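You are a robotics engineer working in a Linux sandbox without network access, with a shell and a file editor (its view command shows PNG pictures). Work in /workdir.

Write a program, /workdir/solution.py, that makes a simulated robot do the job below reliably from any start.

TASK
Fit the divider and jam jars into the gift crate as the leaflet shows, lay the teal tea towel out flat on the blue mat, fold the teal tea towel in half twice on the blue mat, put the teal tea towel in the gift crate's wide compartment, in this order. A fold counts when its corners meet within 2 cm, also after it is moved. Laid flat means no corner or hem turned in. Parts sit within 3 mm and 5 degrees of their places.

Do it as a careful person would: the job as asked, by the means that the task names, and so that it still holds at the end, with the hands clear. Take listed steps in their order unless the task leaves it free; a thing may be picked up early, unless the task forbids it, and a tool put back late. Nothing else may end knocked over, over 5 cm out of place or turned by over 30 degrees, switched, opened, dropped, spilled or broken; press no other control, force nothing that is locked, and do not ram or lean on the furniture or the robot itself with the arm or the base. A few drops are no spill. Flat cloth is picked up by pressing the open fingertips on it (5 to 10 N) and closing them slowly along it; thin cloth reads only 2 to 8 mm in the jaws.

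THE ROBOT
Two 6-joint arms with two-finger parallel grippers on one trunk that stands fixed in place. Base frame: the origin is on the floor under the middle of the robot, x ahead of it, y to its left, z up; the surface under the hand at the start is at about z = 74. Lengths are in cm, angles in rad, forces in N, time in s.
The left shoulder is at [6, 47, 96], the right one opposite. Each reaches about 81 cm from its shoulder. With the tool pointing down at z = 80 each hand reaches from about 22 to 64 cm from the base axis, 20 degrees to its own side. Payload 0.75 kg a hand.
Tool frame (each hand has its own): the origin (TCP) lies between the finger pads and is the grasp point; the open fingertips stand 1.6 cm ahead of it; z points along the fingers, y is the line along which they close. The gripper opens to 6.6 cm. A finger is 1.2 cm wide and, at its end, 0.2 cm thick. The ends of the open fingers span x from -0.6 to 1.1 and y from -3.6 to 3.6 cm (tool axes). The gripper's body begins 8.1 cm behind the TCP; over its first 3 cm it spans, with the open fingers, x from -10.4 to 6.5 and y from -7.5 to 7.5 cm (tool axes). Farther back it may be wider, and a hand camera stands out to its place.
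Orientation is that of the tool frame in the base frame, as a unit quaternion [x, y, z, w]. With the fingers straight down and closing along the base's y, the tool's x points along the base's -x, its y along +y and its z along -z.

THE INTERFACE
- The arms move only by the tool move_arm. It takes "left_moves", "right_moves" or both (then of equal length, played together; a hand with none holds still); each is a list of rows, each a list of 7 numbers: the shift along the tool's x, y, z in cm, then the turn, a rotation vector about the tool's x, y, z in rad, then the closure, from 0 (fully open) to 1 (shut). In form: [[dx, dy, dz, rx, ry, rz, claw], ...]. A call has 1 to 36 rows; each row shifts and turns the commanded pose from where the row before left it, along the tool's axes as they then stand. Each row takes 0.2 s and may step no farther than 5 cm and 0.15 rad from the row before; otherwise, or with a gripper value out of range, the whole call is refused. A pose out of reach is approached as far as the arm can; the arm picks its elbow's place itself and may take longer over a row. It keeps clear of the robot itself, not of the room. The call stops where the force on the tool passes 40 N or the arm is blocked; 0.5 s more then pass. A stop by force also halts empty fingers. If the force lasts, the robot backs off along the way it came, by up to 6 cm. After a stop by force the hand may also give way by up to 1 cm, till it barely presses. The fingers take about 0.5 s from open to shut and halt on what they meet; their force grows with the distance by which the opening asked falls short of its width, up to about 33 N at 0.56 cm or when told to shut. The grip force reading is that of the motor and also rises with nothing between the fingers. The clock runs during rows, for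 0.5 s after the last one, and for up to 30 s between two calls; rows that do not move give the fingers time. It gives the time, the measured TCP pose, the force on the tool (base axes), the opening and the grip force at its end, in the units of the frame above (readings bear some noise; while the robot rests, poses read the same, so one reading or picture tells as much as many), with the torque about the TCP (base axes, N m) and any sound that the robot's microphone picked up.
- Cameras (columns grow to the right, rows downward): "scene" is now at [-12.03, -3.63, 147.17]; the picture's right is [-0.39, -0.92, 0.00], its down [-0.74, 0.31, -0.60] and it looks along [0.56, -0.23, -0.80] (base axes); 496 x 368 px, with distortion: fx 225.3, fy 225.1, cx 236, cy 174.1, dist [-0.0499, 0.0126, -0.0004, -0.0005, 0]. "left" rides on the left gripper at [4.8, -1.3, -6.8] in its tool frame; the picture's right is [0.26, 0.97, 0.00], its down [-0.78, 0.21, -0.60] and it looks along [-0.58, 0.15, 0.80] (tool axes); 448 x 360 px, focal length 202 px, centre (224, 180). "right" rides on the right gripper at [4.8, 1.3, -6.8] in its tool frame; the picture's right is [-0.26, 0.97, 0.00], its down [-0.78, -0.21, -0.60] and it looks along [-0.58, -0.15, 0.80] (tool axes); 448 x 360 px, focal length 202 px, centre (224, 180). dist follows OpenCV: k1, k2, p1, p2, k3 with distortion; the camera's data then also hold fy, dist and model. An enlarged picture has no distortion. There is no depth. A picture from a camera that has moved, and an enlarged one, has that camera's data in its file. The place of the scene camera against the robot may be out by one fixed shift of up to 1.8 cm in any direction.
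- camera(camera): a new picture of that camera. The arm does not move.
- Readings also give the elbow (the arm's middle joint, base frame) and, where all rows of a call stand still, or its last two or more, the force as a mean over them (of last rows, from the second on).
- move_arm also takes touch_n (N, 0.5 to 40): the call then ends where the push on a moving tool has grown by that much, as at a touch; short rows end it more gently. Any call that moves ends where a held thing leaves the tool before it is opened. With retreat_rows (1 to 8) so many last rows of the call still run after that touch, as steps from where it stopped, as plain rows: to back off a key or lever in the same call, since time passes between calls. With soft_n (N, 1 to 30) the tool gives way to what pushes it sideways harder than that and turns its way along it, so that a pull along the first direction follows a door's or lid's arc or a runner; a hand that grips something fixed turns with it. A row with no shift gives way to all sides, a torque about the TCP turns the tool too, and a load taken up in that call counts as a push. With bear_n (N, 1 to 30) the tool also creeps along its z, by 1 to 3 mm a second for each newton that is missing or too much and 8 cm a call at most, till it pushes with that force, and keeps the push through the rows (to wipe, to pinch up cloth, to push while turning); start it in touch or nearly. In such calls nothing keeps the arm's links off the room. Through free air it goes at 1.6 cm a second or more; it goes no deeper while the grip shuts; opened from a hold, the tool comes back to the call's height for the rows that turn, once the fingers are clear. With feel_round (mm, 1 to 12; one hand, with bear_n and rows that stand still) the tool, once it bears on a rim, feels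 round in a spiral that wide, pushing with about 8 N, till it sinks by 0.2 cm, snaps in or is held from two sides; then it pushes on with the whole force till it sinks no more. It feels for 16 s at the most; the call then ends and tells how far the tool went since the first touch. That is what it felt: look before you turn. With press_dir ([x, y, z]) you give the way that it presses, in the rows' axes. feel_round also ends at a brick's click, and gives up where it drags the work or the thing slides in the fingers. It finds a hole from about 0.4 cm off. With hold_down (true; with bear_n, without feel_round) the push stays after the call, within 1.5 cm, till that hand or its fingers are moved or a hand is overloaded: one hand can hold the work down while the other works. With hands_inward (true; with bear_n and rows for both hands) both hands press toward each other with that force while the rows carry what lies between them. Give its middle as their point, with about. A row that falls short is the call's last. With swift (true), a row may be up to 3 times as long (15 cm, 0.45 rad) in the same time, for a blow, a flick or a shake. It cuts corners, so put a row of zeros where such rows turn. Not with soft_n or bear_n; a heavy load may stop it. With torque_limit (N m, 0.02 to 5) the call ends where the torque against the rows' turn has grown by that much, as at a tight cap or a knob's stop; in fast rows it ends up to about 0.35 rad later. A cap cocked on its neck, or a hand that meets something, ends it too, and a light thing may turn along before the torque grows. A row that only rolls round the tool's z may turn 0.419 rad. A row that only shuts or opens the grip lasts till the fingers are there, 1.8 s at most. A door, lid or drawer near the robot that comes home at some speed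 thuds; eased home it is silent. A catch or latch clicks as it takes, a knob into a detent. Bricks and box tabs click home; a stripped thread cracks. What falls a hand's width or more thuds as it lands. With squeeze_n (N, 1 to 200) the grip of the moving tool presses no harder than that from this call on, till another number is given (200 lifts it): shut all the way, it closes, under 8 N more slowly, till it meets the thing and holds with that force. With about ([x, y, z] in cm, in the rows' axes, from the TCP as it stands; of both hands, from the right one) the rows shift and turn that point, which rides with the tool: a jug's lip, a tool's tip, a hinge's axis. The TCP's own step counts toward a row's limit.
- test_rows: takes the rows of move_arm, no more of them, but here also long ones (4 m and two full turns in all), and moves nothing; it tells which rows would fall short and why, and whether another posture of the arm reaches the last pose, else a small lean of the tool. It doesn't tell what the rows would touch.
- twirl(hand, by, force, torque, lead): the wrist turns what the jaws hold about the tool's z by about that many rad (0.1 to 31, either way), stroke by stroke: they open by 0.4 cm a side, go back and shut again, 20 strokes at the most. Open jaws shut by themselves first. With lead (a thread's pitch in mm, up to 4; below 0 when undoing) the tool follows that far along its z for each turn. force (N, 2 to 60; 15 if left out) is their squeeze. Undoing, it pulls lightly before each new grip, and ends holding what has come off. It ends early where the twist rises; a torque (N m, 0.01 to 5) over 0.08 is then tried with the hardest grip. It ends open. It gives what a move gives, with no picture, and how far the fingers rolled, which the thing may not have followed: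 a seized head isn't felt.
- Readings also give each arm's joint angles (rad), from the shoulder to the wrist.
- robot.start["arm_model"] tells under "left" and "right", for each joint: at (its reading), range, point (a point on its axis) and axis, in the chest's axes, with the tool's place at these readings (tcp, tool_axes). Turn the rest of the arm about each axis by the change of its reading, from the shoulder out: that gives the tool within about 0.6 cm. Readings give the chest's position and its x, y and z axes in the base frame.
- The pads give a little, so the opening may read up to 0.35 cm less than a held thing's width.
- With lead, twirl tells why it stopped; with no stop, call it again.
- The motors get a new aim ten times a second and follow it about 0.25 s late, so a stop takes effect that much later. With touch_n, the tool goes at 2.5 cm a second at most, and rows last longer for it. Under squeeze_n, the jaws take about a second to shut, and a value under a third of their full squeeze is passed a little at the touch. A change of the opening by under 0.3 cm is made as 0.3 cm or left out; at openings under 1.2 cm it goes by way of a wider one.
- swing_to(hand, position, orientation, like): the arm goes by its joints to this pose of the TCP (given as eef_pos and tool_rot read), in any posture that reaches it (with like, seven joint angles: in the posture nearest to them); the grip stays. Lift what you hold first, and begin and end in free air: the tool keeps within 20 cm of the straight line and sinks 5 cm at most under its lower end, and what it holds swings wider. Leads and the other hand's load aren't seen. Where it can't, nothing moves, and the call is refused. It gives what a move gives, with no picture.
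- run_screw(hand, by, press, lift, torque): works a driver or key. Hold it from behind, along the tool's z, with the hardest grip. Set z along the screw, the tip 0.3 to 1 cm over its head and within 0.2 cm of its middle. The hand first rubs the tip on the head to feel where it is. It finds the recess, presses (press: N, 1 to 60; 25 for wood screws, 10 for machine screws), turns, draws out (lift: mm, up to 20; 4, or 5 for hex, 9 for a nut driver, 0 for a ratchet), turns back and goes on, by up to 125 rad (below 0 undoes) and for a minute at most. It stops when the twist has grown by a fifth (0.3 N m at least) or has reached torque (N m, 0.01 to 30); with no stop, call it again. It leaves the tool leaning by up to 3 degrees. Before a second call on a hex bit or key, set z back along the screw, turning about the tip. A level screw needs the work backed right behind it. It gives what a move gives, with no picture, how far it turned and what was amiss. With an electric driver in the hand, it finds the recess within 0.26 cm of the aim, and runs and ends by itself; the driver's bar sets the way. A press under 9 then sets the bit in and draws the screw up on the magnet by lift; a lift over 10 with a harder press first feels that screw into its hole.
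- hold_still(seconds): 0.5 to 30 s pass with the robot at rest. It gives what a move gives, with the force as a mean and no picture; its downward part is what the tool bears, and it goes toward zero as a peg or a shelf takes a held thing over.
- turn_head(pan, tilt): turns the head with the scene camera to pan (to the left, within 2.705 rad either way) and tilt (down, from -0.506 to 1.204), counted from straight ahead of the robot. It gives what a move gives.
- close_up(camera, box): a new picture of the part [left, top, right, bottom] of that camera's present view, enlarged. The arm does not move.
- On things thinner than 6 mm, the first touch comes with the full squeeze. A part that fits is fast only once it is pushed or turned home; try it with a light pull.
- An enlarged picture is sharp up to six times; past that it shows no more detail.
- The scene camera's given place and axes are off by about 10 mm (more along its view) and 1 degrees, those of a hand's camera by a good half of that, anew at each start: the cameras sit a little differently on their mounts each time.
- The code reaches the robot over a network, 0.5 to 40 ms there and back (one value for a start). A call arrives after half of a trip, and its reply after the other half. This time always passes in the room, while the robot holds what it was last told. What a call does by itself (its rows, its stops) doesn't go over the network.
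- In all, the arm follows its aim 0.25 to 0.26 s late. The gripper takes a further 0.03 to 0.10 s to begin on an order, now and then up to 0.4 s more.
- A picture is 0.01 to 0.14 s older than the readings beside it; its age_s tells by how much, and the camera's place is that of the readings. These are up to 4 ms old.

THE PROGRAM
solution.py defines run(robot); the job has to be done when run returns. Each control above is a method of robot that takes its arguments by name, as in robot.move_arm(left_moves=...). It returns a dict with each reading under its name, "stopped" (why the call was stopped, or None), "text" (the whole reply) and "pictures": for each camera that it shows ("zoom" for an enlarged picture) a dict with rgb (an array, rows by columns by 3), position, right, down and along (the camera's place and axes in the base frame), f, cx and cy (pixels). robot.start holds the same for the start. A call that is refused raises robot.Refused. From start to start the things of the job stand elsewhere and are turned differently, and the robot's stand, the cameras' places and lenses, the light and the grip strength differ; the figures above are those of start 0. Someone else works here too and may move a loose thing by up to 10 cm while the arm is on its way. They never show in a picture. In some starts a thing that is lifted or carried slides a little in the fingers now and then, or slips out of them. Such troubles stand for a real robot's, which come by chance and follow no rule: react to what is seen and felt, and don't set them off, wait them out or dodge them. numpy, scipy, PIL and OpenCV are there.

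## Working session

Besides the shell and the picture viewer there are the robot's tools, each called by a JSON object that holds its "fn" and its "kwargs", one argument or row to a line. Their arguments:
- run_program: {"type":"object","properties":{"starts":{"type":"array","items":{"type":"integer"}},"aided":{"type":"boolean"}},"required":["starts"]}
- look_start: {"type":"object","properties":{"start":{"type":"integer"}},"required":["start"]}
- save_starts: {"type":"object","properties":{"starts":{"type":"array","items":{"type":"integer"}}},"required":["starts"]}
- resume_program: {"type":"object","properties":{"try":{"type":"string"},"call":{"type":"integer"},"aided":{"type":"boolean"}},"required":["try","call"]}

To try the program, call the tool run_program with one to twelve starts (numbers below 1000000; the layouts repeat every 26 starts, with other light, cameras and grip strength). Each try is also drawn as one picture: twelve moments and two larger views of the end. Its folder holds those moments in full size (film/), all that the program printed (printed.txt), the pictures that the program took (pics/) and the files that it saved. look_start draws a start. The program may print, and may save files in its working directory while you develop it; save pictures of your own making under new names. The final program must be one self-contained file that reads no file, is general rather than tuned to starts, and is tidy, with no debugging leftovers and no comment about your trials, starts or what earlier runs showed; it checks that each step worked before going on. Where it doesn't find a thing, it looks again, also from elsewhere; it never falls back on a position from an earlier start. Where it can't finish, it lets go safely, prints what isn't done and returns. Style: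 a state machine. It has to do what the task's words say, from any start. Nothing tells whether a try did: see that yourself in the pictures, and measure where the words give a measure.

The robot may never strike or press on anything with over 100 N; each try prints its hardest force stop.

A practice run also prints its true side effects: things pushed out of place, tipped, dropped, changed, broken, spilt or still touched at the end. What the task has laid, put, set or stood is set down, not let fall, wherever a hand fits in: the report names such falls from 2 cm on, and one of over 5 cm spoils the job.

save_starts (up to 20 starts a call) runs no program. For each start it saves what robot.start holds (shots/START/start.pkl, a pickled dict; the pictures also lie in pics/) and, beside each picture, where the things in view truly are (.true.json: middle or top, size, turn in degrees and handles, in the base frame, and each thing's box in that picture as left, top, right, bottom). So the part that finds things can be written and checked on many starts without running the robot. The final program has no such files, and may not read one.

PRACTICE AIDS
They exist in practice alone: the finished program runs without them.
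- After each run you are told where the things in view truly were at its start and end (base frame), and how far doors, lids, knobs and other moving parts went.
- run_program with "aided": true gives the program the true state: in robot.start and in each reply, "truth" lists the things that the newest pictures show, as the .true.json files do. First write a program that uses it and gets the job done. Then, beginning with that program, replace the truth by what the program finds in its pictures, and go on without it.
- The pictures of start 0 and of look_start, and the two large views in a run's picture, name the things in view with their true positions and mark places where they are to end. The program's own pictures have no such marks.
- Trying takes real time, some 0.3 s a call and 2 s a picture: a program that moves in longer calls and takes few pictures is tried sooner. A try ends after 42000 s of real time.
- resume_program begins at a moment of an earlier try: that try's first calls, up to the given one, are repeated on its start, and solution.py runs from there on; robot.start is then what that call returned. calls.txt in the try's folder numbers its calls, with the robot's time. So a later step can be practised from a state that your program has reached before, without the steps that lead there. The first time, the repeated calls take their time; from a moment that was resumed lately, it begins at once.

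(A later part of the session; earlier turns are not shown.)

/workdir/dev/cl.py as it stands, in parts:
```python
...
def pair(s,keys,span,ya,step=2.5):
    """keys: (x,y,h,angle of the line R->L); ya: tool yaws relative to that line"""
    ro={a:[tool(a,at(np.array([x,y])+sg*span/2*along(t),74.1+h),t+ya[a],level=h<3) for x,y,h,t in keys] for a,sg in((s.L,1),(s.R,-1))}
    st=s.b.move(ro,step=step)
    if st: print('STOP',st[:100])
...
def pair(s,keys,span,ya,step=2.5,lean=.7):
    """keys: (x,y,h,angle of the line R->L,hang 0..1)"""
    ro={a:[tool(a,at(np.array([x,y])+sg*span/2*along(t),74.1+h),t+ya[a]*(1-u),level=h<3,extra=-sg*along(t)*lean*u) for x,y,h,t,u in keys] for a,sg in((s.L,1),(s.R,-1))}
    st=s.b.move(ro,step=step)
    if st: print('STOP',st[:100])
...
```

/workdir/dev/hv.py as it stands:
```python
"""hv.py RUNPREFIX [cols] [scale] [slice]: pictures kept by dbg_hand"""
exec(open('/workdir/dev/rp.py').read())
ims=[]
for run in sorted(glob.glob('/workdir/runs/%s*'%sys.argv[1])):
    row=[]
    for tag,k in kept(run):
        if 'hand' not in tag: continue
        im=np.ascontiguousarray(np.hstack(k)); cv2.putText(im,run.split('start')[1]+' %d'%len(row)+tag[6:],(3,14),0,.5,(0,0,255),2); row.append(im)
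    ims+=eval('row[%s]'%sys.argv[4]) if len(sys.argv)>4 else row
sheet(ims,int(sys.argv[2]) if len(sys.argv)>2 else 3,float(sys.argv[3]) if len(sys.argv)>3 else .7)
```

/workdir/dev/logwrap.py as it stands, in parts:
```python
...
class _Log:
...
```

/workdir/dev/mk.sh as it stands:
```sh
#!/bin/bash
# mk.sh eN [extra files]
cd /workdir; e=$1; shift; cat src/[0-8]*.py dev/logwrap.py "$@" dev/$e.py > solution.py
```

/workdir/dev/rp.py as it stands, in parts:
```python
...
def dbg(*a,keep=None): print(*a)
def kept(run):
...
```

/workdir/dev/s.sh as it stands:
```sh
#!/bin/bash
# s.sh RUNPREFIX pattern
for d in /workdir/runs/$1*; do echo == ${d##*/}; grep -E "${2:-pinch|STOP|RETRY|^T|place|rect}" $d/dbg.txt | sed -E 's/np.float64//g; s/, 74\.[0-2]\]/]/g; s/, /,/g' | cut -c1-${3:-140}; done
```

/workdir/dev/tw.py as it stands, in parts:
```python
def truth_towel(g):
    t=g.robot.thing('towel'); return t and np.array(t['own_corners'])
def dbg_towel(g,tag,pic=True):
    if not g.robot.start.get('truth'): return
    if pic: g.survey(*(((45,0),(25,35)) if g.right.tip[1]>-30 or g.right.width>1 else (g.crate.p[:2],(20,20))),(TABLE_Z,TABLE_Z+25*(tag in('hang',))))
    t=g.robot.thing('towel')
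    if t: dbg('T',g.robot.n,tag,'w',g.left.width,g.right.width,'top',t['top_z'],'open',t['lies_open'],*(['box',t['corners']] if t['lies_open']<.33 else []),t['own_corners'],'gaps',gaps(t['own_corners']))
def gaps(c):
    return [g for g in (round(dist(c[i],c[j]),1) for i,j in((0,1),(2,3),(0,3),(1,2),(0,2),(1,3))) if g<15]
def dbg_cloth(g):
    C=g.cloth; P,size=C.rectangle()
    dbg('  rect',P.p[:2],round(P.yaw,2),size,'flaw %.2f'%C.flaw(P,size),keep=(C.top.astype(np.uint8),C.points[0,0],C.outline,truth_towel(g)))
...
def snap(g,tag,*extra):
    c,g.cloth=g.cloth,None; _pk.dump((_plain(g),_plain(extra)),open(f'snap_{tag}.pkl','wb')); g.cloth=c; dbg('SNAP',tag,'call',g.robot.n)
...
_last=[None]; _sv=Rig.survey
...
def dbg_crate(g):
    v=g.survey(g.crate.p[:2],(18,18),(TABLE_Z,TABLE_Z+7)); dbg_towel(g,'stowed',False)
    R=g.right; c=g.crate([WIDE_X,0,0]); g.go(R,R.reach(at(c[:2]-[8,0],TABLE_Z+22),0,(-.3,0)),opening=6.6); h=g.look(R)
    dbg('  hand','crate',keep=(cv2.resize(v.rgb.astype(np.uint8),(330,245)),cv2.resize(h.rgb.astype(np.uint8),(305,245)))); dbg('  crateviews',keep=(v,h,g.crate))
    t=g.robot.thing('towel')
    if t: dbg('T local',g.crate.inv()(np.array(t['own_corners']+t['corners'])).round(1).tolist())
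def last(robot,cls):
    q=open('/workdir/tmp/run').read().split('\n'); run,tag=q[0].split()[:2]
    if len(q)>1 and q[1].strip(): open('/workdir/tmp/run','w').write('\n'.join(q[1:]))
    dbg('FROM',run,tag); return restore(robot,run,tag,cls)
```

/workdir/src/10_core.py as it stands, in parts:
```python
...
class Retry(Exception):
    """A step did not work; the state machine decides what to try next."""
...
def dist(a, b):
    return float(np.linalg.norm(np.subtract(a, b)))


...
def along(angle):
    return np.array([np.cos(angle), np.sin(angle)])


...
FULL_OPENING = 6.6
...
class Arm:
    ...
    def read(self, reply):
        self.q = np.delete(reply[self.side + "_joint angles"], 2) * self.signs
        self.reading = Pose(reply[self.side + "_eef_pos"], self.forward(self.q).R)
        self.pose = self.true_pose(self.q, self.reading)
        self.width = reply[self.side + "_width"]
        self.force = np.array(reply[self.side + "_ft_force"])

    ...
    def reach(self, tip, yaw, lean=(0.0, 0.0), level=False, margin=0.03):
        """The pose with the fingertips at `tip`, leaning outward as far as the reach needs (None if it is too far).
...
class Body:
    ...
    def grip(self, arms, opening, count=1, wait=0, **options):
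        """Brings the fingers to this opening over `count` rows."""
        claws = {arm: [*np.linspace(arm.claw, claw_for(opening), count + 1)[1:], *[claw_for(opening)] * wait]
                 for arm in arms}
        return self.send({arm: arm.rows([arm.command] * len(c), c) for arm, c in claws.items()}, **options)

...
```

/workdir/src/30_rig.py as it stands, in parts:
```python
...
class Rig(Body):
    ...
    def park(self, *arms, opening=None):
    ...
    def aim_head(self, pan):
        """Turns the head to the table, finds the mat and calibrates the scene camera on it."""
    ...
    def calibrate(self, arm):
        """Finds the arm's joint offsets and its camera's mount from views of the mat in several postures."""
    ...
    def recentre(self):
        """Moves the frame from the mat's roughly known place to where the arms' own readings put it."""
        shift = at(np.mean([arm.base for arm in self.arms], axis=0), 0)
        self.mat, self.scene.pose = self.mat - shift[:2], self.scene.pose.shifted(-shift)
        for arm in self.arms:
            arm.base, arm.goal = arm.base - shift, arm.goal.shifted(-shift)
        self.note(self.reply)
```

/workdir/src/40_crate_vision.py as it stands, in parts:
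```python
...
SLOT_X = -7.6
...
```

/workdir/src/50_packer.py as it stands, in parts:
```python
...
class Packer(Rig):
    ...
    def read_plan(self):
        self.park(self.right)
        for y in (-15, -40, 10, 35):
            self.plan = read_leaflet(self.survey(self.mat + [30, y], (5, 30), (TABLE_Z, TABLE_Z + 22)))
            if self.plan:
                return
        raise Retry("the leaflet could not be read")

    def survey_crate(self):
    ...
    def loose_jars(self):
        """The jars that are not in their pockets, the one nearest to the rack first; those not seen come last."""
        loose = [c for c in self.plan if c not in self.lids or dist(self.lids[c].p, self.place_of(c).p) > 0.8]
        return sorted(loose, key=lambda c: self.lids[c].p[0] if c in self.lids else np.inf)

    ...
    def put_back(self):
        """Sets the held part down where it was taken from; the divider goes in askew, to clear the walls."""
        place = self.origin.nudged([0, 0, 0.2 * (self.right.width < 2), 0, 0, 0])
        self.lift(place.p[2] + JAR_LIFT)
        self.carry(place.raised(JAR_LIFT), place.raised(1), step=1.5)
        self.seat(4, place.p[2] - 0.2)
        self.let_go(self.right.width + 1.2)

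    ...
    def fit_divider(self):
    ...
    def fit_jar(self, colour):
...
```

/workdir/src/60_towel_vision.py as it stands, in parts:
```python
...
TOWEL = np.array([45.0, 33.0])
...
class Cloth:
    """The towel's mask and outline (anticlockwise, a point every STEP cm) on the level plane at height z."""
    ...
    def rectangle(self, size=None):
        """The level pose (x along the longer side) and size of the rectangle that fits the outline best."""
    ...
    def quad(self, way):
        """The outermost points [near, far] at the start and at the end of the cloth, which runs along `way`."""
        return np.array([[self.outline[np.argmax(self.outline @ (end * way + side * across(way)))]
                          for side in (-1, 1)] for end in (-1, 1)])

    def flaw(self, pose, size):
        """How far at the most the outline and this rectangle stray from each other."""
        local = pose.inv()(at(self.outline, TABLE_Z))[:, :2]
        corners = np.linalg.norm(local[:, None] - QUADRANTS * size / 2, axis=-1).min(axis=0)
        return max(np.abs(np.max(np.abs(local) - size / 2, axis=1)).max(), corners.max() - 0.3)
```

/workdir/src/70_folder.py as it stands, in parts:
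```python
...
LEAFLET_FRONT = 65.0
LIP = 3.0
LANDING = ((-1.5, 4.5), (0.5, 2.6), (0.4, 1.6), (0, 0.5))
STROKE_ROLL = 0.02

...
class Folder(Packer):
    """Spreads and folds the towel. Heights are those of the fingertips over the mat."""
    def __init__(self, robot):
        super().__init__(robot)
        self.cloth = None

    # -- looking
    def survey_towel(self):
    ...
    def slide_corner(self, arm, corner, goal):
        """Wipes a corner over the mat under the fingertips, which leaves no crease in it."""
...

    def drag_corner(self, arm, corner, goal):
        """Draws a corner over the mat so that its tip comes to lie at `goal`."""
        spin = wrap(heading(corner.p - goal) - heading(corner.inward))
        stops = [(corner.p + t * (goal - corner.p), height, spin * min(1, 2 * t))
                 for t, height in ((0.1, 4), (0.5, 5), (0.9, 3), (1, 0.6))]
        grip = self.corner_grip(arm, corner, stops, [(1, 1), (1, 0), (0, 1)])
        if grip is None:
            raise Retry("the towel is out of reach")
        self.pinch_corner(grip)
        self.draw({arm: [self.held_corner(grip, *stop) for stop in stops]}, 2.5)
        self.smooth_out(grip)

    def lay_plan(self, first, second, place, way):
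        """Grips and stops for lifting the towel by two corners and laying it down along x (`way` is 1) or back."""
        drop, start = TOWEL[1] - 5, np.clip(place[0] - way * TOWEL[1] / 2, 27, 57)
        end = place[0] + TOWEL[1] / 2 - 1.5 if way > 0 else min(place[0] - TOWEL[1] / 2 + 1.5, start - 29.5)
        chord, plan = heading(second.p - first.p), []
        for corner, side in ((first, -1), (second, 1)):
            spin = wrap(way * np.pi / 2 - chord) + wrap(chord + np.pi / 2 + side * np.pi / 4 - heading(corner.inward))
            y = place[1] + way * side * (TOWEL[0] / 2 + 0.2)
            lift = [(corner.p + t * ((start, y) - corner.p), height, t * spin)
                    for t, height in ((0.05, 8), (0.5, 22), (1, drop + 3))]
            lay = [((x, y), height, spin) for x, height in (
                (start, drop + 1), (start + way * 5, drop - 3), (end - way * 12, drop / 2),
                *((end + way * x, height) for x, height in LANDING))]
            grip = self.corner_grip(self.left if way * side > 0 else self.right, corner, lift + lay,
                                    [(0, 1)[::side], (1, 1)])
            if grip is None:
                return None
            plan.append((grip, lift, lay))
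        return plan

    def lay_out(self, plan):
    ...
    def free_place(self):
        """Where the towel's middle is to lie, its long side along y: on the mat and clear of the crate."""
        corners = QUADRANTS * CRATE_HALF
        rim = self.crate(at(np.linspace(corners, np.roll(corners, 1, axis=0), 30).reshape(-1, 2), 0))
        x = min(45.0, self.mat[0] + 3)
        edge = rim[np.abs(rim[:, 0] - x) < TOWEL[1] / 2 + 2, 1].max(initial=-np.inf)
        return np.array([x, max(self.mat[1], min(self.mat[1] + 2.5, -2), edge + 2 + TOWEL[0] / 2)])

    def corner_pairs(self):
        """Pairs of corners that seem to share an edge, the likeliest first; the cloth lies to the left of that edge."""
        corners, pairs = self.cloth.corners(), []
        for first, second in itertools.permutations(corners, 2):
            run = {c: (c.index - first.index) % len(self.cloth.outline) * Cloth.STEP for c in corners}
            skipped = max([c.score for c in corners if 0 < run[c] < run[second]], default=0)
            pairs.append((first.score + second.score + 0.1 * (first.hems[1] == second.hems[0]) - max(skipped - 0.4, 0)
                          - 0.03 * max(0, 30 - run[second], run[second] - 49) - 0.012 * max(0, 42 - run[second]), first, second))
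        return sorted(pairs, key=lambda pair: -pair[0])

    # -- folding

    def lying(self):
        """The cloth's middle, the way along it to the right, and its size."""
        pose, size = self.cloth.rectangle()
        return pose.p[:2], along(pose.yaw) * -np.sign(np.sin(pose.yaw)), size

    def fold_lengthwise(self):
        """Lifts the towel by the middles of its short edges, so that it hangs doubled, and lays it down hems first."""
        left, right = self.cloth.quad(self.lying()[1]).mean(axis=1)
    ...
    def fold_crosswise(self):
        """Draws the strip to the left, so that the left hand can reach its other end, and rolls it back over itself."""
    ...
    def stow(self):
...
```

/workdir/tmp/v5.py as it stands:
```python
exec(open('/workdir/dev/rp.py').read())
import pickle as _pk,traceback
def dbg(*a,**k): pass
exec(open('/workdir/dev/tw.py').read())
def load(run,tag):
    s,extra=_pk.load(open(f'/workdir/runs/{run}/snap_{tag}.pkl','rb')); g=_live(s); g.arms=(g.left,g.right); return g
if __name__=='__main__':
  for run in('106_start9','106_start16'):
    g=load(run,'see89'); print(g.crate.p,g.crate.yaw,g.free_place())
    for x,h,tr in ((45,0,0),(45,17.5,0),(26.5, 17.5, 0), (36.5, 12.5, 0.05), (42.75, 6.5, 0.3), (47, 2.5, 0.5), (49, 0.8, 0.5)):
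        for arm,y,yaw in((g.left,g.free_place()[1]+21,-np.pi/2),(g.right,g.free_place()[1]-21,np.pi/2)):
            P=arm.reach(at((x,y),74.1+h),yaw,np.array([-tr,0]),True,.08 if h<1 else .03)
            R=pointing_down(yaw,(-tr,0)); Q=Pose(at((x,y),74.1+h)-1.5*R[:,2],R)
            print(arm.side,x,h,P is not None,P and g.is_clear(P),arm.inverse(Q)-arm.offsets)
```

View /workdir/tmp/m.png

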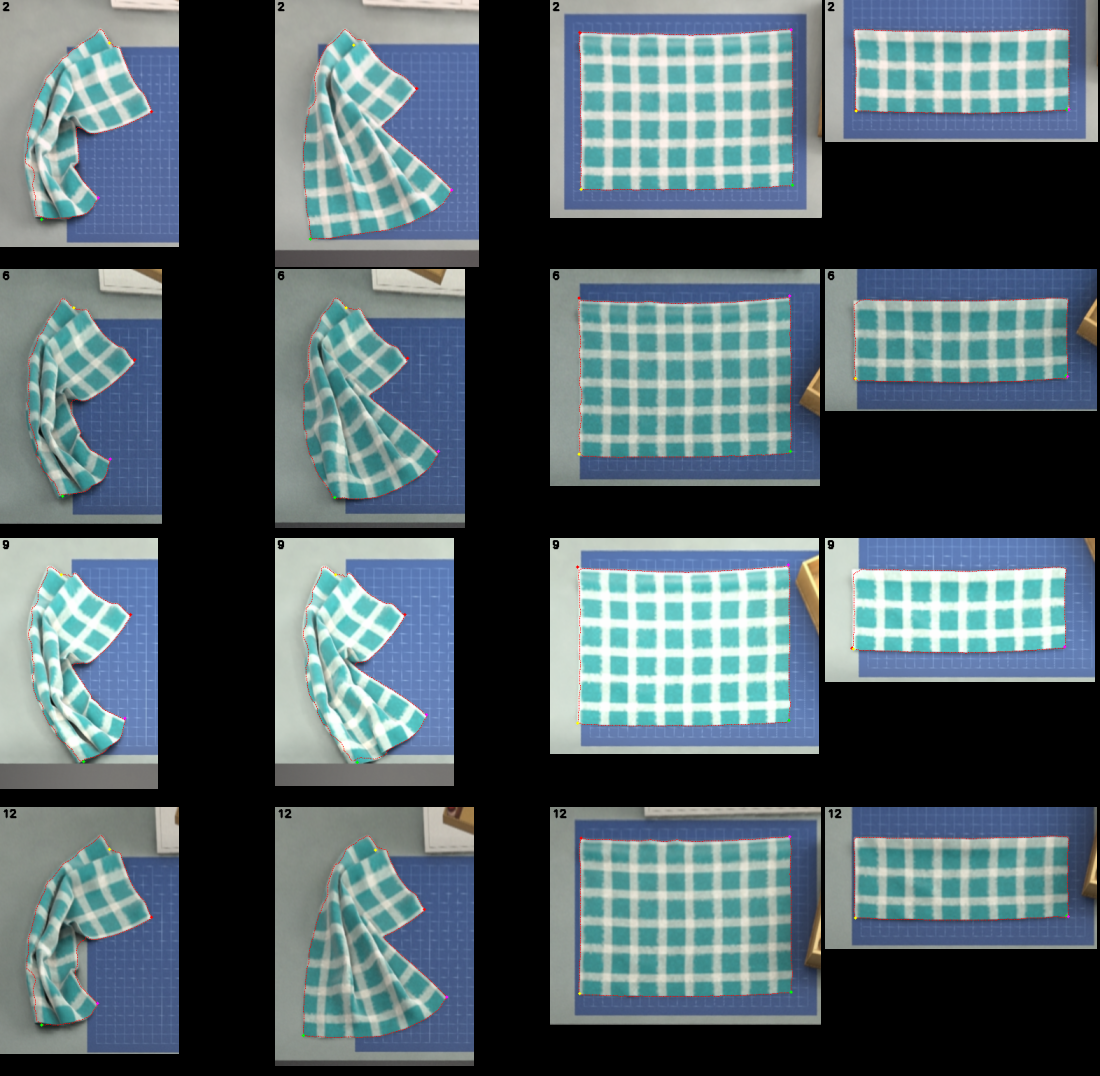

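```bash
cd /workdir && cat > tmp/v8.py <<'EOF'
import sys; sys.path.insert(0,'/workdir/tmp')
from v5 import *
for run in sorted(glob.glob('/workdir/runs/%s_*'%sys.argv[1])):
  for t,k in kept(run):
    if 'rect' not in t: continue
    top,p0,out,oc=k
    C=Cloth.__new__(Cloth); C.outline=out; P,size=C.rectangle()
    if not eval(sys.argv[2]): continue
    q=C.quad(np.array([0,-1.]))
    ring=q.reshape(4,2)[[0,2,3,1]].astype(np.float32)
    d=np.array([cv2.pointPolygonTest(ring,(float(x),float(y)),True) for x,y in out])
    print(run[14:],'short %.1f %.1f long %.1f %.1f'%(dist(*q[0]),dist(*q[1]),dist(*q[:,0]),dist(*q[:,1])),'in %.1f out %.1f'%(d.max(),-d.min()),'area %.0f'%cv2.contourArea(out.astype(np.float32)),'flaw %.1f'%C.flaw(P,size),'' if oc is None else gaps(oc) or '%.1f %.1f'%(dist(oc[0],oc[1]),dist(oc[2],oc[3])))
EOF
python3 tmp/v8.py '1[01][0-9]' 'size[0]>42 and size[1]>28' 2>&1 | tail -32; echo; python3 tmp/v8.py '1[01][0-9]' 'size[0]>43 and size[1]<20' 2>&1 | tail -24
```

```text
104_start9 short 31.6 32.6 long 44.4 44.8 in 1.9 out 0.8 area 1455 flaw 2.0 32.4 33.1
105_start10 short 32.7 33.2 long 44.2 45.6 in 0.2 out 0.7 area 1513 flaw 0.5 33.3 33.3
105_start16 short 32.6 31.9 long 45.1 43.5 in 1.0 out 1.0 area 1477 flaw 0.8 33.2 32.0
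105_start6 short 33.2 29.8 long 44.7 45.5 in 0.5 out 1.6 area 1486 flaw 1.4 33.5 31.2
105_start9 short 32.5 32.7 long 45.0 44.8 in 0.9 out 0.9 area 1493 flaw 0.8 33.4 33.0
106_start10 short 33.1 31.1 long 44.6 45.3 in 0.4 out 0.9 area 1479 flaw 1.0 33.4 31.4
106_start16 short 32.2 30.2 long 45.1 45.4 in 1.1 out 0.8 area 1415 flaw 1.4 33.4 29.0
106_start6 short 32.5 33.1 long 44.6 45.0 in 0.4 out 0.8 area 1507 flaw 0.5 33.0 33.3
106_start9 short 32.9 31.4 long 44.6 45.0 in 0.7 out 0.8 area 1471 flaw 0.8 33.4 32.3
107_start10 short 32.5 31.3 long 44.7 43.4 in 0.5 out 1.1 area 1450 flaw 1.4 32.8 31.7
107_start16 short 32.4 31.9 long 45.0 43.1 in 0.3 out 1.3 area 1465 flaw 1.1 32.6 32.1
107_start6 short 33.1 29.9 long 44.7 45.5 in 0.4 out 1.3 area 1480 flaw 1.6 33.5 31.1
107_start9 short 33.1 26.8 long 44.9 44.5 in 1.6 out 0.7 area 1352 flaw 3.0 33.6 27.1
109_start10 short 32.7 32.8 long 45.1 43.4 in 1.1 out 0.9 area 1475 flaw 1.5 33.1 33.2
109_start16 short 33.3 32.8 long 45.0 44.8 in 0.6 out 0.7 area 1511 flaw 0.9 33.6 33.0
109_start6 short 32.7 32.8 long 45.2 43.7 in 0.9 out 0.8 area 1482 flaw 1.3 32.9 33.0
109_start9 short 33.0 31.9 long 44.8 44.3 in 0.1 out 1.8 area 1499 flaw 1.1 33.4 32.2
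110_start1 short 33.1 33.0 long 45.0 45.4 in 0.5 out 0.7 area 1512 flaw 0.5 33.4 33.3
110_start10 short 32.9 32.9 long 44.8 45.0 in 0.6 out 0.9 area 1509 flaw 0.6 33.5 33.2
110_start12 short 33.6 29.9 long 44.8 44.8 in 0.4 out 1.1 area 1476 flaw 1.2 33.6 31.4
110_start16 short 33.3 32.7 long 45.4 43.9 in 0.9 out 1.0 area 1503 flaw 0.8 33.6 33.1
110_start2 short 33.3 32.8 long 45.2 44.3 in 1.0 out 0.9 area 1502 flaw 1.0 33.7 33.1
110_start5 short 33.2 32.5 long 45.0 44.9 in 0.6 out 0.7 area 1502 flaw 0.7 33.5 33.0
110_start6 short 33.2 31.8 long 44.8 44.6 in 0.1 out 1.2 area 1509 flaw 0.7 33.5 32.1
110_start7 short 33.0 32.9 long 44.7 45.4 in 0.3 out 0.9 area 1509 flaw 0.7 33.3 33.1
111_start12 short 32.7 29.8 long 44.9 44.2 in 0.6 out 1.1 area 1429 flaw 1.4 32.9 30.1
112_start6 short 33.2 29.9 long 44.7 44.8 in 0.5 out 0.8 area 1448 flaw 1.8 33.6 30.6
113_start9 short 33.0 31.4 long 44.8 44.8 in 0.2 out 1.4 area 1490 flaw 0.9 33.4 31.6
114_start12 short 33.3 33.0 long 45.0 44.7 in 0.7 out 0.8 area 1506 flaw 0.6 33.3 33.3
114_start2 short 33.2 33.0 long 45.1 45.2 in 0.7 out 0.7 area 1514 flaw 0.7 33.5 33.4
114_start6 short 32.9 33.0 long 44.8 44.8 in 0.9 out 0.8 area 1495 flaw 0.8 33.4 33.3
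114_start9 short 32.7 33.0 long 45.0 44.8 in 0.9 out 0.9 area 1491 flaw 0.8 33.4 33.3

106_start6 short 12.1 16.2 long 45.1 44.7 in 0.4 out 2.7 area 732 flaw 2.6 [0.6, 0.3]
107_start10 short 15.8 18.4 long 44.4 45.3 in 0.6 out 1.2 area 783 flaw 1.6 [0.5, 3.5]
107_start10 short 15.6 18.2 long 46.0 42.0 in 0.7 out 1.3 area 750 flaw 2.2 [0.5, 3.2]
107_start16 short 18.7 18.2 long 45.1 45.4 in 0.4 out 0.7 area 850 flaw 0.7 [3.4, 3.2]
107_start16 short 16.9 18.2 long 45.6 43.6 in 1.4 out 1.3 area 816 flaw 2.2 [3.4, 3.1]
107_start6 short 16.7 16.9 long 45.2 44.6 in 0.5 out 1.3 area 788 flaw 0.8 [0.3, 0.3]
107_start6 short 15.3 16.7 long 45.9 41.1 in 0.4 out 1.9 area 750 flaw 2.8 [0.6, 0.2]
107_start9 short 18.0 18.3 long 45.0 45.2 in 0.1 out 0.7 area 850 flaw 0.4 [3.2, 3.3]
107_start9 short 18.2 18.1 long 46.2 44.0 in 2.2 out 1.5 area 821 flaw 2.5 [3.1, 3.3]
109_start10 short 15.8 18.5 long 44.8 45.5 in 0.5 out 0.9 area 789 flaw 1.6 [0.6, 3.6]
109_start6 short 15.7 18.6 long 45.1 45.4 in 0.5 out 1.1 area 800 flaw 1.6 [0.9, 3.7]
109_start9 short 15.8 17.0 long 44.8 45.4 in 0.0 out 1.0 area 791 flaw 0.6 [0.3, 0.3]
110_start1 short 16.8 16.8 long 45.7 45.6 in 0.2 out 0.9 area 795 flaw 0.4 [0.2, 0.5]
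110_start10 short 15.8 16.7 long 45.3 45.5 in 0.2 out 1.1 area 788 flaw 0.6 [0.2, 0.4]
110_start12 short 16.0 18.3 long 44.8 45.0 in 0.6 out 1.0 area 793 flaw 1.6 [1.0, 3.5]
110_start16 short 17.0 16.9 long 45.5 45.2 in 0.3 out 0.9 area 794 flaw 0.7 [0.2, 0.5]
110_start2 short 16.9 16.7 long 45.8 45.8 in 0.4 out 1.0 area 795 flaw 0.7 [0.2, 0.5]
110_start5 short 16.8 16.3 long 45.2 45.5 in 0.0 out 0.6 area 783 flaw 0.4 [0.3, 0.7]
110_start6 short 16.7 16.3 long 45.1 44.4 in 0.1 out 1.1 area 786 flaw 0.8 [0.4, 0.2]
110_start7 short 16.9 16.4 long 45.6 45.7 in 0.1 out 1.0 area 797 flaw 0.6 [0.5, 0.3]
114_start12 short 16.9 17.0 long 45.3 45.7 in 0.2 out 0.7 area 797 flaw 0.5 [0.2, 0.4]
114_start2 short 17.1 16.9 long 45.5 45.8 in 0.4 out 0.9 area 798 flaw 0.4 [0.2, 0.4]
114_start6 short 16.1 16.6 long 45.3 45.7 in 0.2 out 1.0 area 791 flaw 0.5 [0.2, 0.3]
114_start9 short 15.9 16.9 long 45.5 45.4 in 0.3 out 1.2 area 789 flaw 0.6 [0.4, 0.2]
```

```bash
cd /workdir && python3 - <<'EOF'
p='src/70_folder.py'; s=open(p).read()
a=s.index('    def drag_corner('); b=s.index('    def lay_plan(')
s=s[:a]+s[b:]
s=s.replace('''        return np.array([x, max(self.mat[1], min(self.mat[1] + 2.5, -2), edge + 2 + TOWEL[0] / 2)])''',
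'''        tightest = edge + 0.8 + TOWEL[0] / 2
        return np.array([x, max(np.clip(max(-2, tightest + 1.2), self.mat[1], self.mat[1] + 2.5), tightest)])''')
s=s.replace('''    # -- folding
''','''    def spread_further(self):
        """Lays the towel out by two corners, or first brings one of them within the right hand's reach."""
        pairs = self.corner_pairs()[:3]
        if self.fetched is not None:
            pairs.sort(key=lambda pair: dist(pair[1].p, self.fetched) > 3)
        self.fetched = None
        for _, first, second in pairs:
            plans = [self.lay_plan(first, second, self.free_place(), way) for way in (1, -1)]
            if any(plans):
                return self.lay_out(min(filter(None, plans), key=lambda plan: sum(grip.cost for grip, _, _ in plan)))
            shoulder, x = self.right.shoulder[:2], np.clip(first.p[0] + 1, 31, 37)
            if dist(first.p, shoulder) > EASY_REACH + 2:
                self.fetched = np.array([x, shoulder[1] + np.sqrt(EASY_REACH ** 2 - (x - shoulder[0]) ** 2)])
                return self.slide_corner(self.left, first, self.fetched)
        raise Retry("no two corners of the towel are within reach")

    # -- folding
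''')
s=s.replace("        self.cloth = None\n","        self.cloth = self.fetched = None\n").replace("LIP = 3.0\n","LIP = 3.0\nEASY_REACH = 54.5\n")
open(p,'w').write(s)
EOF
cat > src/90_main.py <<'EOF'


# ---------------------------------------------------------------- the job

class Job(Folder):
    """The state machine. Each state looks, acts and names the next state; after a Retry it is entered again."""

    def set_up(self):
        self.park(opening=FULL_OPENING)
        self.aim_head((-0.05, -0.15, 0.05)[self.visits["set_up"] - 1])
        for arm in self.arms:
            self.calibrate(arm)
            self.park(arm)
        self.recentre()
        return "leaflet"

    def leaflet(self):
        self.read_plan()
        return "place_divider"

    def place_divider(self):
        self.survey_crate()
        if self.divider is None:
            raise Retry("the divider is not in view")
        self.divider_fitted = abs(self.divider.p[0] - SLOT_X) < 0.4 and abs(self.divider.yaw) < 0.03
        if self.divider_fitted:
            return "place_jars"
        self.fit_divider()
        return "place_divider"

    def place_jars(self):
        self.survey_crate()
        loose = self.loose_jars()
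        for colour in loose:
            if colour not in self.lids:
                raise Retry(f"the {colour} jar is not in view")
            self.fit_jar(colour)
        return "place_jars" if loose else "spread"

    def spread(self):
        if self.survey_towel().is_flat():
            return "first_fold"
        self.spread_further()
        return "spread"

    def first_fold(self):
        self.fold_lengthwise()
        if not self.survey_towel().is_folded(1):
            return "spread"
        return "second_fold"

    def second_fold(self):
        self.fold_crosswise()
        self.survey_towel()
        return "put_away"

    def put_away(self):
        self.stow()
        self.park()
        dbg_crate(self)  # DBG
        return None

    def let_go_safely(self):
        if self.held:
            self.put_back()

    def work(self):
        self.visits, state = dict.fromkeys(LIMITS, 0), "set_up"
        state = getattr(self, 'first_state', state)  # DBG
        while state and self.visits[state] < LIMITS[state]:
            self.visits[state] += 1
            dbg_state(self, state)  # DBG
            try:
                state = getattr(self, state)()
            except Retry as trouble:
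                print(f"{state}: {trouble}")
                dbg('RETRY', state, trouble)  # DBG
                self.let_go_safely()


LIMITS = {"set_up": 3, "leaflet": 3, "place_divider": 8, "place_jars": 12, "spread": 6, "first_fold": 2, "second_fold": 1,
          "put_away": 1}


def run(robot):
    Job(robot).work()
EOF
cat >> src/60_towel_vision.py <<'EOF'

    def edges(self):
        """The lengths of its two ends and of its two sides, and how far it is from being a rectangle."""
        pose, size = self.rectangle()
        quad = self.quad(along(pose.yaw))
        return [dist(*end) for end in quad], [dist(*side) for side in quad.swapaxes(0, 1)], self.flaw(pose, size)

    def is_flat(self):
        ends, sides, flaw = self.edges()
        return min(ends) > TOWEL[1] - 0.8 and min(sides) > TOWEL[0] - 1.8 and flaw < 1.6

    def is_folded(self, times):
        """Corners that miss each other make the folded towel longer or wider by half of their gap."""
        ends, sides, flaw = self.edges()
        return abs(max(ends) - TOWEL[1] / 2) < 1.2 and abs(max(sides) - TOWEL[0] / times) < 1.4 and flaw < 1.6
EOF
cat >> dev/tw.py <<'EOF'
def dbg_state(g,state):
    dbg('STATE',state,g.robot.n); snap(g,'%d'%g.robot.n,state)
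_st=Folder.survey_towel
def _survey_towel(g,*a,**k):
    C=_st(g,*a,**k); dbg_towel(g,'see',False); dbg_cloth(g); dbg('  edges',*[np.round(e,1) for e in C.edges()]); dbg('  view',keep=(_last[0],g.mat,C.points[[0,-1],[0,-1]],truth_towel(g))); return C
Folder.survey_towel=_survey_towel
EOF
sed -i 's/\[0-8\]/[0-9]/' dev/mk.sh dev/rp.py
cat > dev/full.py <<'EOF'
def run(robot):
    Job(_Log(robot)).work()
EOF
cat > dev/res.py <<'EOF'
def run(robot):
    g,g.first_state=last(robot,Job); g.work()
EOF
bash dev/mk.sh full dev/tw.py
```

```text
(no output)
```

{"fn": "run_program", "kwargs": {
  "starts": [6,9,10,16],
  "aided": true
}}

```text
start 6: the program ran to its end; ended at 534 s after 352 calls; force stops 0; side effects: none; picture: runs/115_start6/film.png
truly, at the start (base frame, cm): crate divider middle [43.1, -50.1, 77.0], turned 58.0 degrees; strawberry jam jar middle [45.6, -37.7, 78.0], turned 58.0 degrees; quince jam jar middle [38.5, -40.9, 78.0], turned 58.0 degrees; gooseberry jam jar middle [53.2, -42.6, 78.0], turned 58.0 degrees; rhubarb jam jar middle [53.3, -50.4, 78.0], turned 58.0 degrees; blackberry jam jar middle [45.9, -45.6, 78.0], turned 58.0 degrees; teal tea towel middle [46.9, 21.2, 75.5], its own corners [[56.6, 5.7, 74.1], [67.7, 18.8, 74.1], [27.4, 21.1, 74.1], [35.4, 11.0, 74.1]], 37% lying open; blue mat top [45.0, -7.0, 74.0], turned -90.0 degrees; gift crate's wide compartment top [46.3, -45.0, 74.6], turned 58.0 degrees; gift crate middle [44.4, -48.0, 76.1], turned 58.0 degrees
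truly, at the end (base frame, cm): crate divider middle [40.4, -54.7, 77.0], turned 58.0 degrees; strawberry jam jar middle [47.2, -63.3, 78.0], turned 58.0 degrees; quince jam jar middle [42.7, -60.6, 78.0], turned 58.0 degrees; gooseberry jam jar middle [38.3, -57.5, 78.0], turned 57.0 degrees; rhubarb jam jar middle [33.8, -54.8, 78.0], turned 58.0 degrees; blackberry jam jar middle [29.4, -52.0, 78.0], turned 58.0 degrees; teal tea towel middle [43.9, -3.9, 74.2], its own corners [[62.1, 17.5, 74.1], [30.3, 17.8, 74.1], [27.0, -25.9, 74.1], [58.5, -25.2, 74.1]], 92% lying open; blue mat top [45.0, -7.0, 74.0], turned -90.0 degrees; gift crate's wide compartment top [46.2, -45.2, 74.6], turned 58.0 degrees; jam gift leaflet middle [79.8, -8.6, 87.3], turned -94.0 degrees; gift crate middle [44.3, -48.3, 76.1], turned 58.0 degrees

start 9: the program ran to its end; ended at 535 s after 372 calls; force stops 0; side effects: none; picture: runs/115_start9/film.png
truly, at the start (base frame, cm): crate divider middle [49.2, -46.9, 77.0], turned 24.0 degrees; strawberry jam jar middle [58.2, -38.0, 78.0], turned 24.0 degrees; quince jam jar middle [50.5, -36.7, 78.0], turned 24.0 degrees; gooseberry jam jar middle [61.8, -46.2, 78.0], turned 24.0 degrees; rhubarb jam jar middle [57.6, -52.8, 78.0], turned 24.0 degrees; blackberry jam jar middle [54.1, -44.8, 78.0], turned 24.0 degrees; teal tea towel middle [41.4, 19.9, 75.4], its own corners [[53.7, 6.3, 74.1], [62.3, 21.1, 74.1], [22.2, 16.3, 74.1], [31.5, 7.5, 74.1]], 37% lying open; blue mat top [45.0, -7.0, 74.0], turned -90.0 degrees; gift crate's wide compartment top [54.8, -44.5, 74.6], turned 24.0 degrees; gift crate middle [51.5, -45.9, 76.1], turned 24.0 degrees
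truly, at the end (base frame, cm): crate divider middle [44.5, -49.1, 77.0], turned 24.0 degrees; strawberry jam jar middle [45.5, -60.1, 78.0], turned 24.0 degrees; quince jam jar middle [43.3, -55.5, 78.0], turned 28.0 degrees; gooseberry jam jar middle [41.2, -50.6, 78.0], turned 24.0 degrees; rhubarb jam jar middle [39.1, -45.6, 78.0], turned 24.0 degrees; blackberry jam jar middle [36.8, -40.9, 78.0], turned 27.0 degrees; teal tea towel middle [52.9, -44.1, 75.0], its own corners [[51.9, -57.7, 74.9], [51.7, -57.8, 74.7], [50.1, -56.5, 74.9], [50.2, -56.5, 74.7]], 26% lying open; blue mat top [45.0, -7.0, 74.0], turned -90.0 degrees; gift crate's wide compartment top [54.6, -44.5, 74.6], turned 24.0 degrees; gift crate middle [51.4, -46.0, 76.1], turned 24.0 degrees; jam gift leaflet middle [83.7, -27.0, 87.3], turned -93.0 degrees
place_jars: a part slipped out of the fingers
place_jars: a part slipped out of the fingers
place_jars: the yellow jar does not go into its pocket

start 10: the program ran to its end; ended at 378 s after 276 calls; force stops 11, the hardest at 46 N; side effects: none; picture: runs/115_start10/film.png
truly, at the start (base frame, cm): crate divider middle [47.2, -48.4, 77.0], turned 140.0 degrees; strawberry jam jar middle [35.3, -44.3, 78.0], turned 140.0 degrees; quince jam jar middle [37.5, -51.7, 78.0], turned 140.0 degrees; gooseberry jam jar middle [41.1, -37.4, 78.0], turned 140.0 degrees; rhubarb jam jar middle [48.8, -38.3, 78.0], turned 140.0 degrees; blackberry jam jar middle [43.2, -45.0, 78.0], turned 140.0 degrees; teal tea towel middle [44.0, 22.9, 75.5], its own corners [[47.5, 5.0, 74.1], [62.6, 13.2, 74.1], [25.8, 29.9, 74.1], [29.7, 17.5, 74.1]], 37% lying open; blue mat top [45.0, -7.0, 74.0], turned -90.0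 degrees; gift crate's wide compartment top [42.6, -44.5, 74.6], turned 140.0 degrees; gift crate middle [45.3, -46.8, 76.1], turned 140.0 degrees
truly, at the end (base frame, cm): crate divider middle [51.7, -52.0, 77.0], turned 140.0 degrees; strawberry jam jar middle [61.4, -46.0, 78.2], turned 139.0 degrees; quince jam jar middle [58.2, -49.9, 79.1], turned 140.0 degrees; gooseberry jam jar middle [54.4, -54.3, 78.0], turned 140.0 degrees; rhubarb jam jar middle [50.9, -58.4, 78.0], turned 140.0 degrees; blackberry jam jar middle [47.5, -62.5, 78.0], turned 140.0 degrees; teal tea towel middle [44.0, 22.9, 75.5], its own corners [[47.5, 5.0, 74.1], [62.6, 13.2, 74.1], [25.8, 29.9, 74.1], [29.7, 17.5, 74.1]], 37% lying open; blue mat top [45.0, -7.0, 74.0], turned -90.0 degrees; gift crate's wide compartment top [43.1, -44.8, 74.6], turned 140.0 degrees; gift crate middle [45.8, -47.1, 76.1], turned 140.0 degrees
place_jars: the jar does not show in the fingers
place_jars: the yellow jar does not go into its pocket
place_jars: the crate could not be made out
place_jars: the crate could not be made out
place_jars: the crate could not be made out
place_jars: the crate could not be made out
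place_jars: the crate could not be made out
place_jars: the crate could not be made out
place_jars: the crate could not be made out
place_jars: the crate could not be made out
place_jars: the crate could not be made out

start 16: the program ran to its end; ended at 447 s after 287 calls; force stops 0; side effects: none; picture: runs/115_start16/film.png
truly, at the start (base frame, cm): crate divider middle [47.0, -41.7, 77.0], turned -99.0 degrees; strawberry jam jar middle [49.7, -54.1, 78.0], turned -99.0 degrees; quince jam jar middle [54.9, -48.3, 78.0], turned -99.0 degrees; gooseberry jam jar middle [40.8, -52.7, 78.0], turned -99.0 degrees; rhubarb jam jar middle [37.5, -45.7, 78.0], turned -99.0 degrees; blackberry jam jar middle [46.2, -47.0, 78.0], turned -99.0 degrees; teal tea towel middle [42.2, 23.7, 75.5], its own corners [[54.1, 9.9, 74.1], [63.2, 24.4, 74.1], [23.0, 20.7, 74.1], [32.5, 12.0, 74.1]], 37% lying open; blue mat top [40.0, -2.0, 74.0], turned -90.0 degrees; gift crate's wide compartment top [46.1, -47.7, 74.6], turned -99.0 degrees; gift crate middle [46.6, -44.2, 76.1], turned -99.0 degrees
truly, at the end (base frame, cm): crate divider middle [47.6, -36.5, 77.0], turned -98.0 degrees; strawberry jam jar middle [37.9, -31.4, 78.0], turned -98.0 degrees; quince jam jar middle [42.9, -32.2, 78.0], turned -99.0 degrees; gooseberry jam jar middle [48.2, -33.1, 78.0], turned -99.0 degrees; rhubarb jam jar middle [53.3, -33.8, 78.0], turned -98.0 degrees; blackberry jam jar middle [58.6, -34.6, 78.0], turned -98.0 degrees; teal tea towel middle [44.7, -48.4, 75.0], its own corners [[55.8, -56.3, 74.8], [55.7, -56.5, 74.7], [54.0, -56.9, 74.9], [54.0, -57.0, 74.7]], 26% lying open; blue mat top [40.0, -2.0, 74.0], turned -90.0 degrees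; gift crate's wide compartment top [46.1, -47.5, 74.6], turned -98.0 degrees; gift crate middle [46.6, -44.0, 76.1], turned -98.0 degrees
```

```bash
cd /workdir && bash dev/s.sh 115 'STATE|RETRY|edges|^T|jar F' 170 | awk '/==|jar F|RETRY/{print; if(/==/)p=0; next} /STATE second/{p=1} p'; python3 dev/hv.py 115 2 1.0 '-2:'
```

```text
== 115_start10
RETRY place_jars the jar does not show in the fingers
jar False
jar False
jar False
jar False
jar False
jar False
jar False
RETRY place_jars the yellow jar does not go into its pocket
RETRY place_jars the crate could not be made out
RETRY place_jars the crate could not be made out
RETRY place_jars the crate could not be made out
RETRY place_jars the crate could not be made out
RETRY place_jars the crate could not be made out
RETRY place_jars the crate could not be made out
RETRY place_jars the crate could not be made out
RETRY place_jars the crate could not be made out
RETRY place_jars the crate could not be made out
== 115_start16
jar False
jar False
STATE second_fold 245
T 253 dragged w 0.3 2.45 top 76.2 open 0.51 [[30.9,40.1],[30.9,39.4,76.2],[29.5,-5.4,74.3],[29.4,-5.8]] gaps [2.2,0.5]
T 255 rolled w 0.24 2.45 top 79.7 open 0.27 box [[46.3,16.8],[29.3,17.2],[29.4,-5.3],[46.0,-5.6]] [[30.6,-2.1,78.4],[30.2,-2.4,78.3],[29.5,-5.0,74.3],[29.4,-5.3]] gaps [0
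T 257 rolled w 0.24 2.45 top 79.7 open 0.27 box [[46.3,16.8],[29.4,17.1,74.4],[29.4,-5.3],[46.0,-5.6]] [[30.5,-3.0,78.3],[30.1,-3.2,78.3],[29.5,-5.0,74.3],[29.4,-5.3]] ga
T 259 down w 0.25 2.45 top 76.4 open 0.27 box [[46.3,16.8],[29.4,17.1,74.5],[29.4,-5.3],[46.0,-5.6]] [[31.0,-4.7,75.5],[30.8,-5.0,75.4],[29.5,-5.0,74.3],[29.4,-5.3]] gaps
T 266 see w 2.51 2.45 top 75.8 open 0.26 box [[46.4,17.0],[29.5,17.4,74.5],[29.2,-5.0],[46.0,-5.4]] [[30.4,-4.7,74.6],[30.2,-5.1,74.5],[29.4,-4.7,74.3],[29.2,-5.0]] gaps 
  edges [17.3 17. ] [21.5 22.4] 0.5
STATE put_away 266
T 273 held w 2.51 0.41 top 78.2 open 0.25 box [[46.3,17.4,74.6],[29.4,17.2,75.1],[30.7,-4.1,74.8],[45.7,-5.0,74.9]] [[30.6,-2.0,78.2],[30.5,-3.4,77.6],[30.3,-3.7,75.5],[3
T 277 hang w 2.51 0.39 top 107.4 open 0.08 box [[32.8,-39.3,83.6],[26.6,-54.9,85.8],[30.2,-55.5,88.8],[37.9,-43.0,91.9]] [[30.2,-52.7,107.4],[30.4,-52.8,107.3],[30.7,-53.
T 279 down w 2.51 0.41 top 78.6 open 0.24 box [[35.1,-39.1,75.0],[33.5,-55.6,74.7],[53.9,-56.6,76.2],[56.6,-40.5,74.8]] [[53.3,-55.5,78.6],[54.5,-55.6,78.2],[53.8,-56.4,7
T 285 stowed w 2.51 2.54 top 76.7 open 0.26 box [[34.5,-39.1,76.6],[33.4,-55.6,74.7],[55.7,-56.5,74.7],[56.4,-40.2,74.8]] [[55.8,-56.3,74.8],[55.7,-56.5,74.7],[54.0,-56.9
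T local [[10.6,11.8,0.8],[10.8,11.8,0.7],[11.4,10.1,0.9],[11.5,10.1,0.7],[-3.3,-11.7,2.6],[13.1,-10.4,0.7],[10.8,11.8,0.7],[-5.4,10.1,0.8]]
== 115_start6
== 115_start9
RETRY place_jars a part slipped out of the fingers
RETRY place_jars a part slipped out of the fingers
jar False
jar False
jar False
jar False
jar False
jar False
RETRY place_jars the yellow jar does not go into its pocket
jar False
jar False
jar False
STATE second_fold 330
T 338 dragged w 0.24 2.48 top 76.4 open 0.5 [[30.1,39.6,75.5],[30.1,39.6,75.7],[29.4,-5.4,74.3],[29.3,-5.5]] gaps [0.2,0.2]
T 340 rolled w 0.24 2.48 top 79.7 open 0.27 box [[45.9,16.9],[28.9,17.0],[29.3,-5.4],[46.0,-5.6]] [[30.0,-1.8,78.2],[29.9,-2.6,78.0],[29.4,-5.3,74.3],[29.3,-5.4]] gaps [0
T 342 rolled w 0.24 2.48 top 80.1 open 0.27 box [[45.8,16.9,74.3],[29.0,16.5,75.1],[29.3,-5.4],[46.0,-5.6]] [[30.1,-3.1,78.5],[30.0,-4.0,78.2],[29.4,-5.3,74.3],[29.3,-5.4
T 344 down w 0.28 2.48 top 77.9 open 0.26 box [[45.8,16.9,74.3],[29.0,16.4,75.3],[29.5,-5.1],[45.9,-5.5]] [[31.4,-5.1,76.3],[31.0,-5.6,75.4],[29.6,-5.0,74.3],[29.5,-5.1]]
T 351 see w 2.45 2.48 top 75.7 open 0.26 box [[46.0,17.2],[29.2,17.0,75.1],[29.2,-4.7],[46.3,-5.1,74.4]] [[30.2,-5.2,74.6],[30.4,-5.5,74.5],[29.3,-4.6,74.3],[29.2,-4.7]] 
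  edges [17.2 16.7] [22.  21.7] 0.6
STATE put_away 351
T 358 held w 2.45 0.42 top 78.1 open 0.25 box [[46.0,17.2,74.8],[29.1,16.7,75.4],[30.3,-3.9,75.6],[45.7,-5.2]] [[30.9,-2.7,77.5],[31.0,-2.9,77.9],[30.1,-3.3,76.1],[30.3,-
T 362 hang w 2.45 0.38 top 106.8 open 0.08 box [[51.4,-24.8,83.7],[39.4,-36.6,85.4],[41.6,-38.5,86.4],[54.6,-31.7,96.1]] [[41.9,-34.1,106.5],[42.1,-34.2,106.7],[41.1,-34.
T 364 down w 2.45 0.38 top 78.5 open 0.25 box [[55.7,-30.9,74.8],[40.8,-38.8,74.8],[51.0,-56.6,75.3],[65.6,-50.3,74.8]] [[51.5,-55.5,78.0],[51.9,-55.9,78.3],[50.9,-56.6,7
T 370 stowed w 2.45 2.48 top 76.9 open 0.26 box [[55.5,-30.6,76.5],[40.7,-38.7,74.8],[51.7,-57.8,74.7],[65.8,-50.2,74.8]] [[51.9,-57.7,74.9],[51.7,-57.8,74.7],[50.1,-56.5
T local [[-4.1,-11.0,0.9],[-4.3,-11.0,0.7],[-5.2,-9.2,0.9],[-5.1,-9.2,0.7],[10.2,12.3,2.5],[-6.6,10.9,0.8],[-4.3,-11.0,0.7],[11.7,-9.8,0.8]]
```

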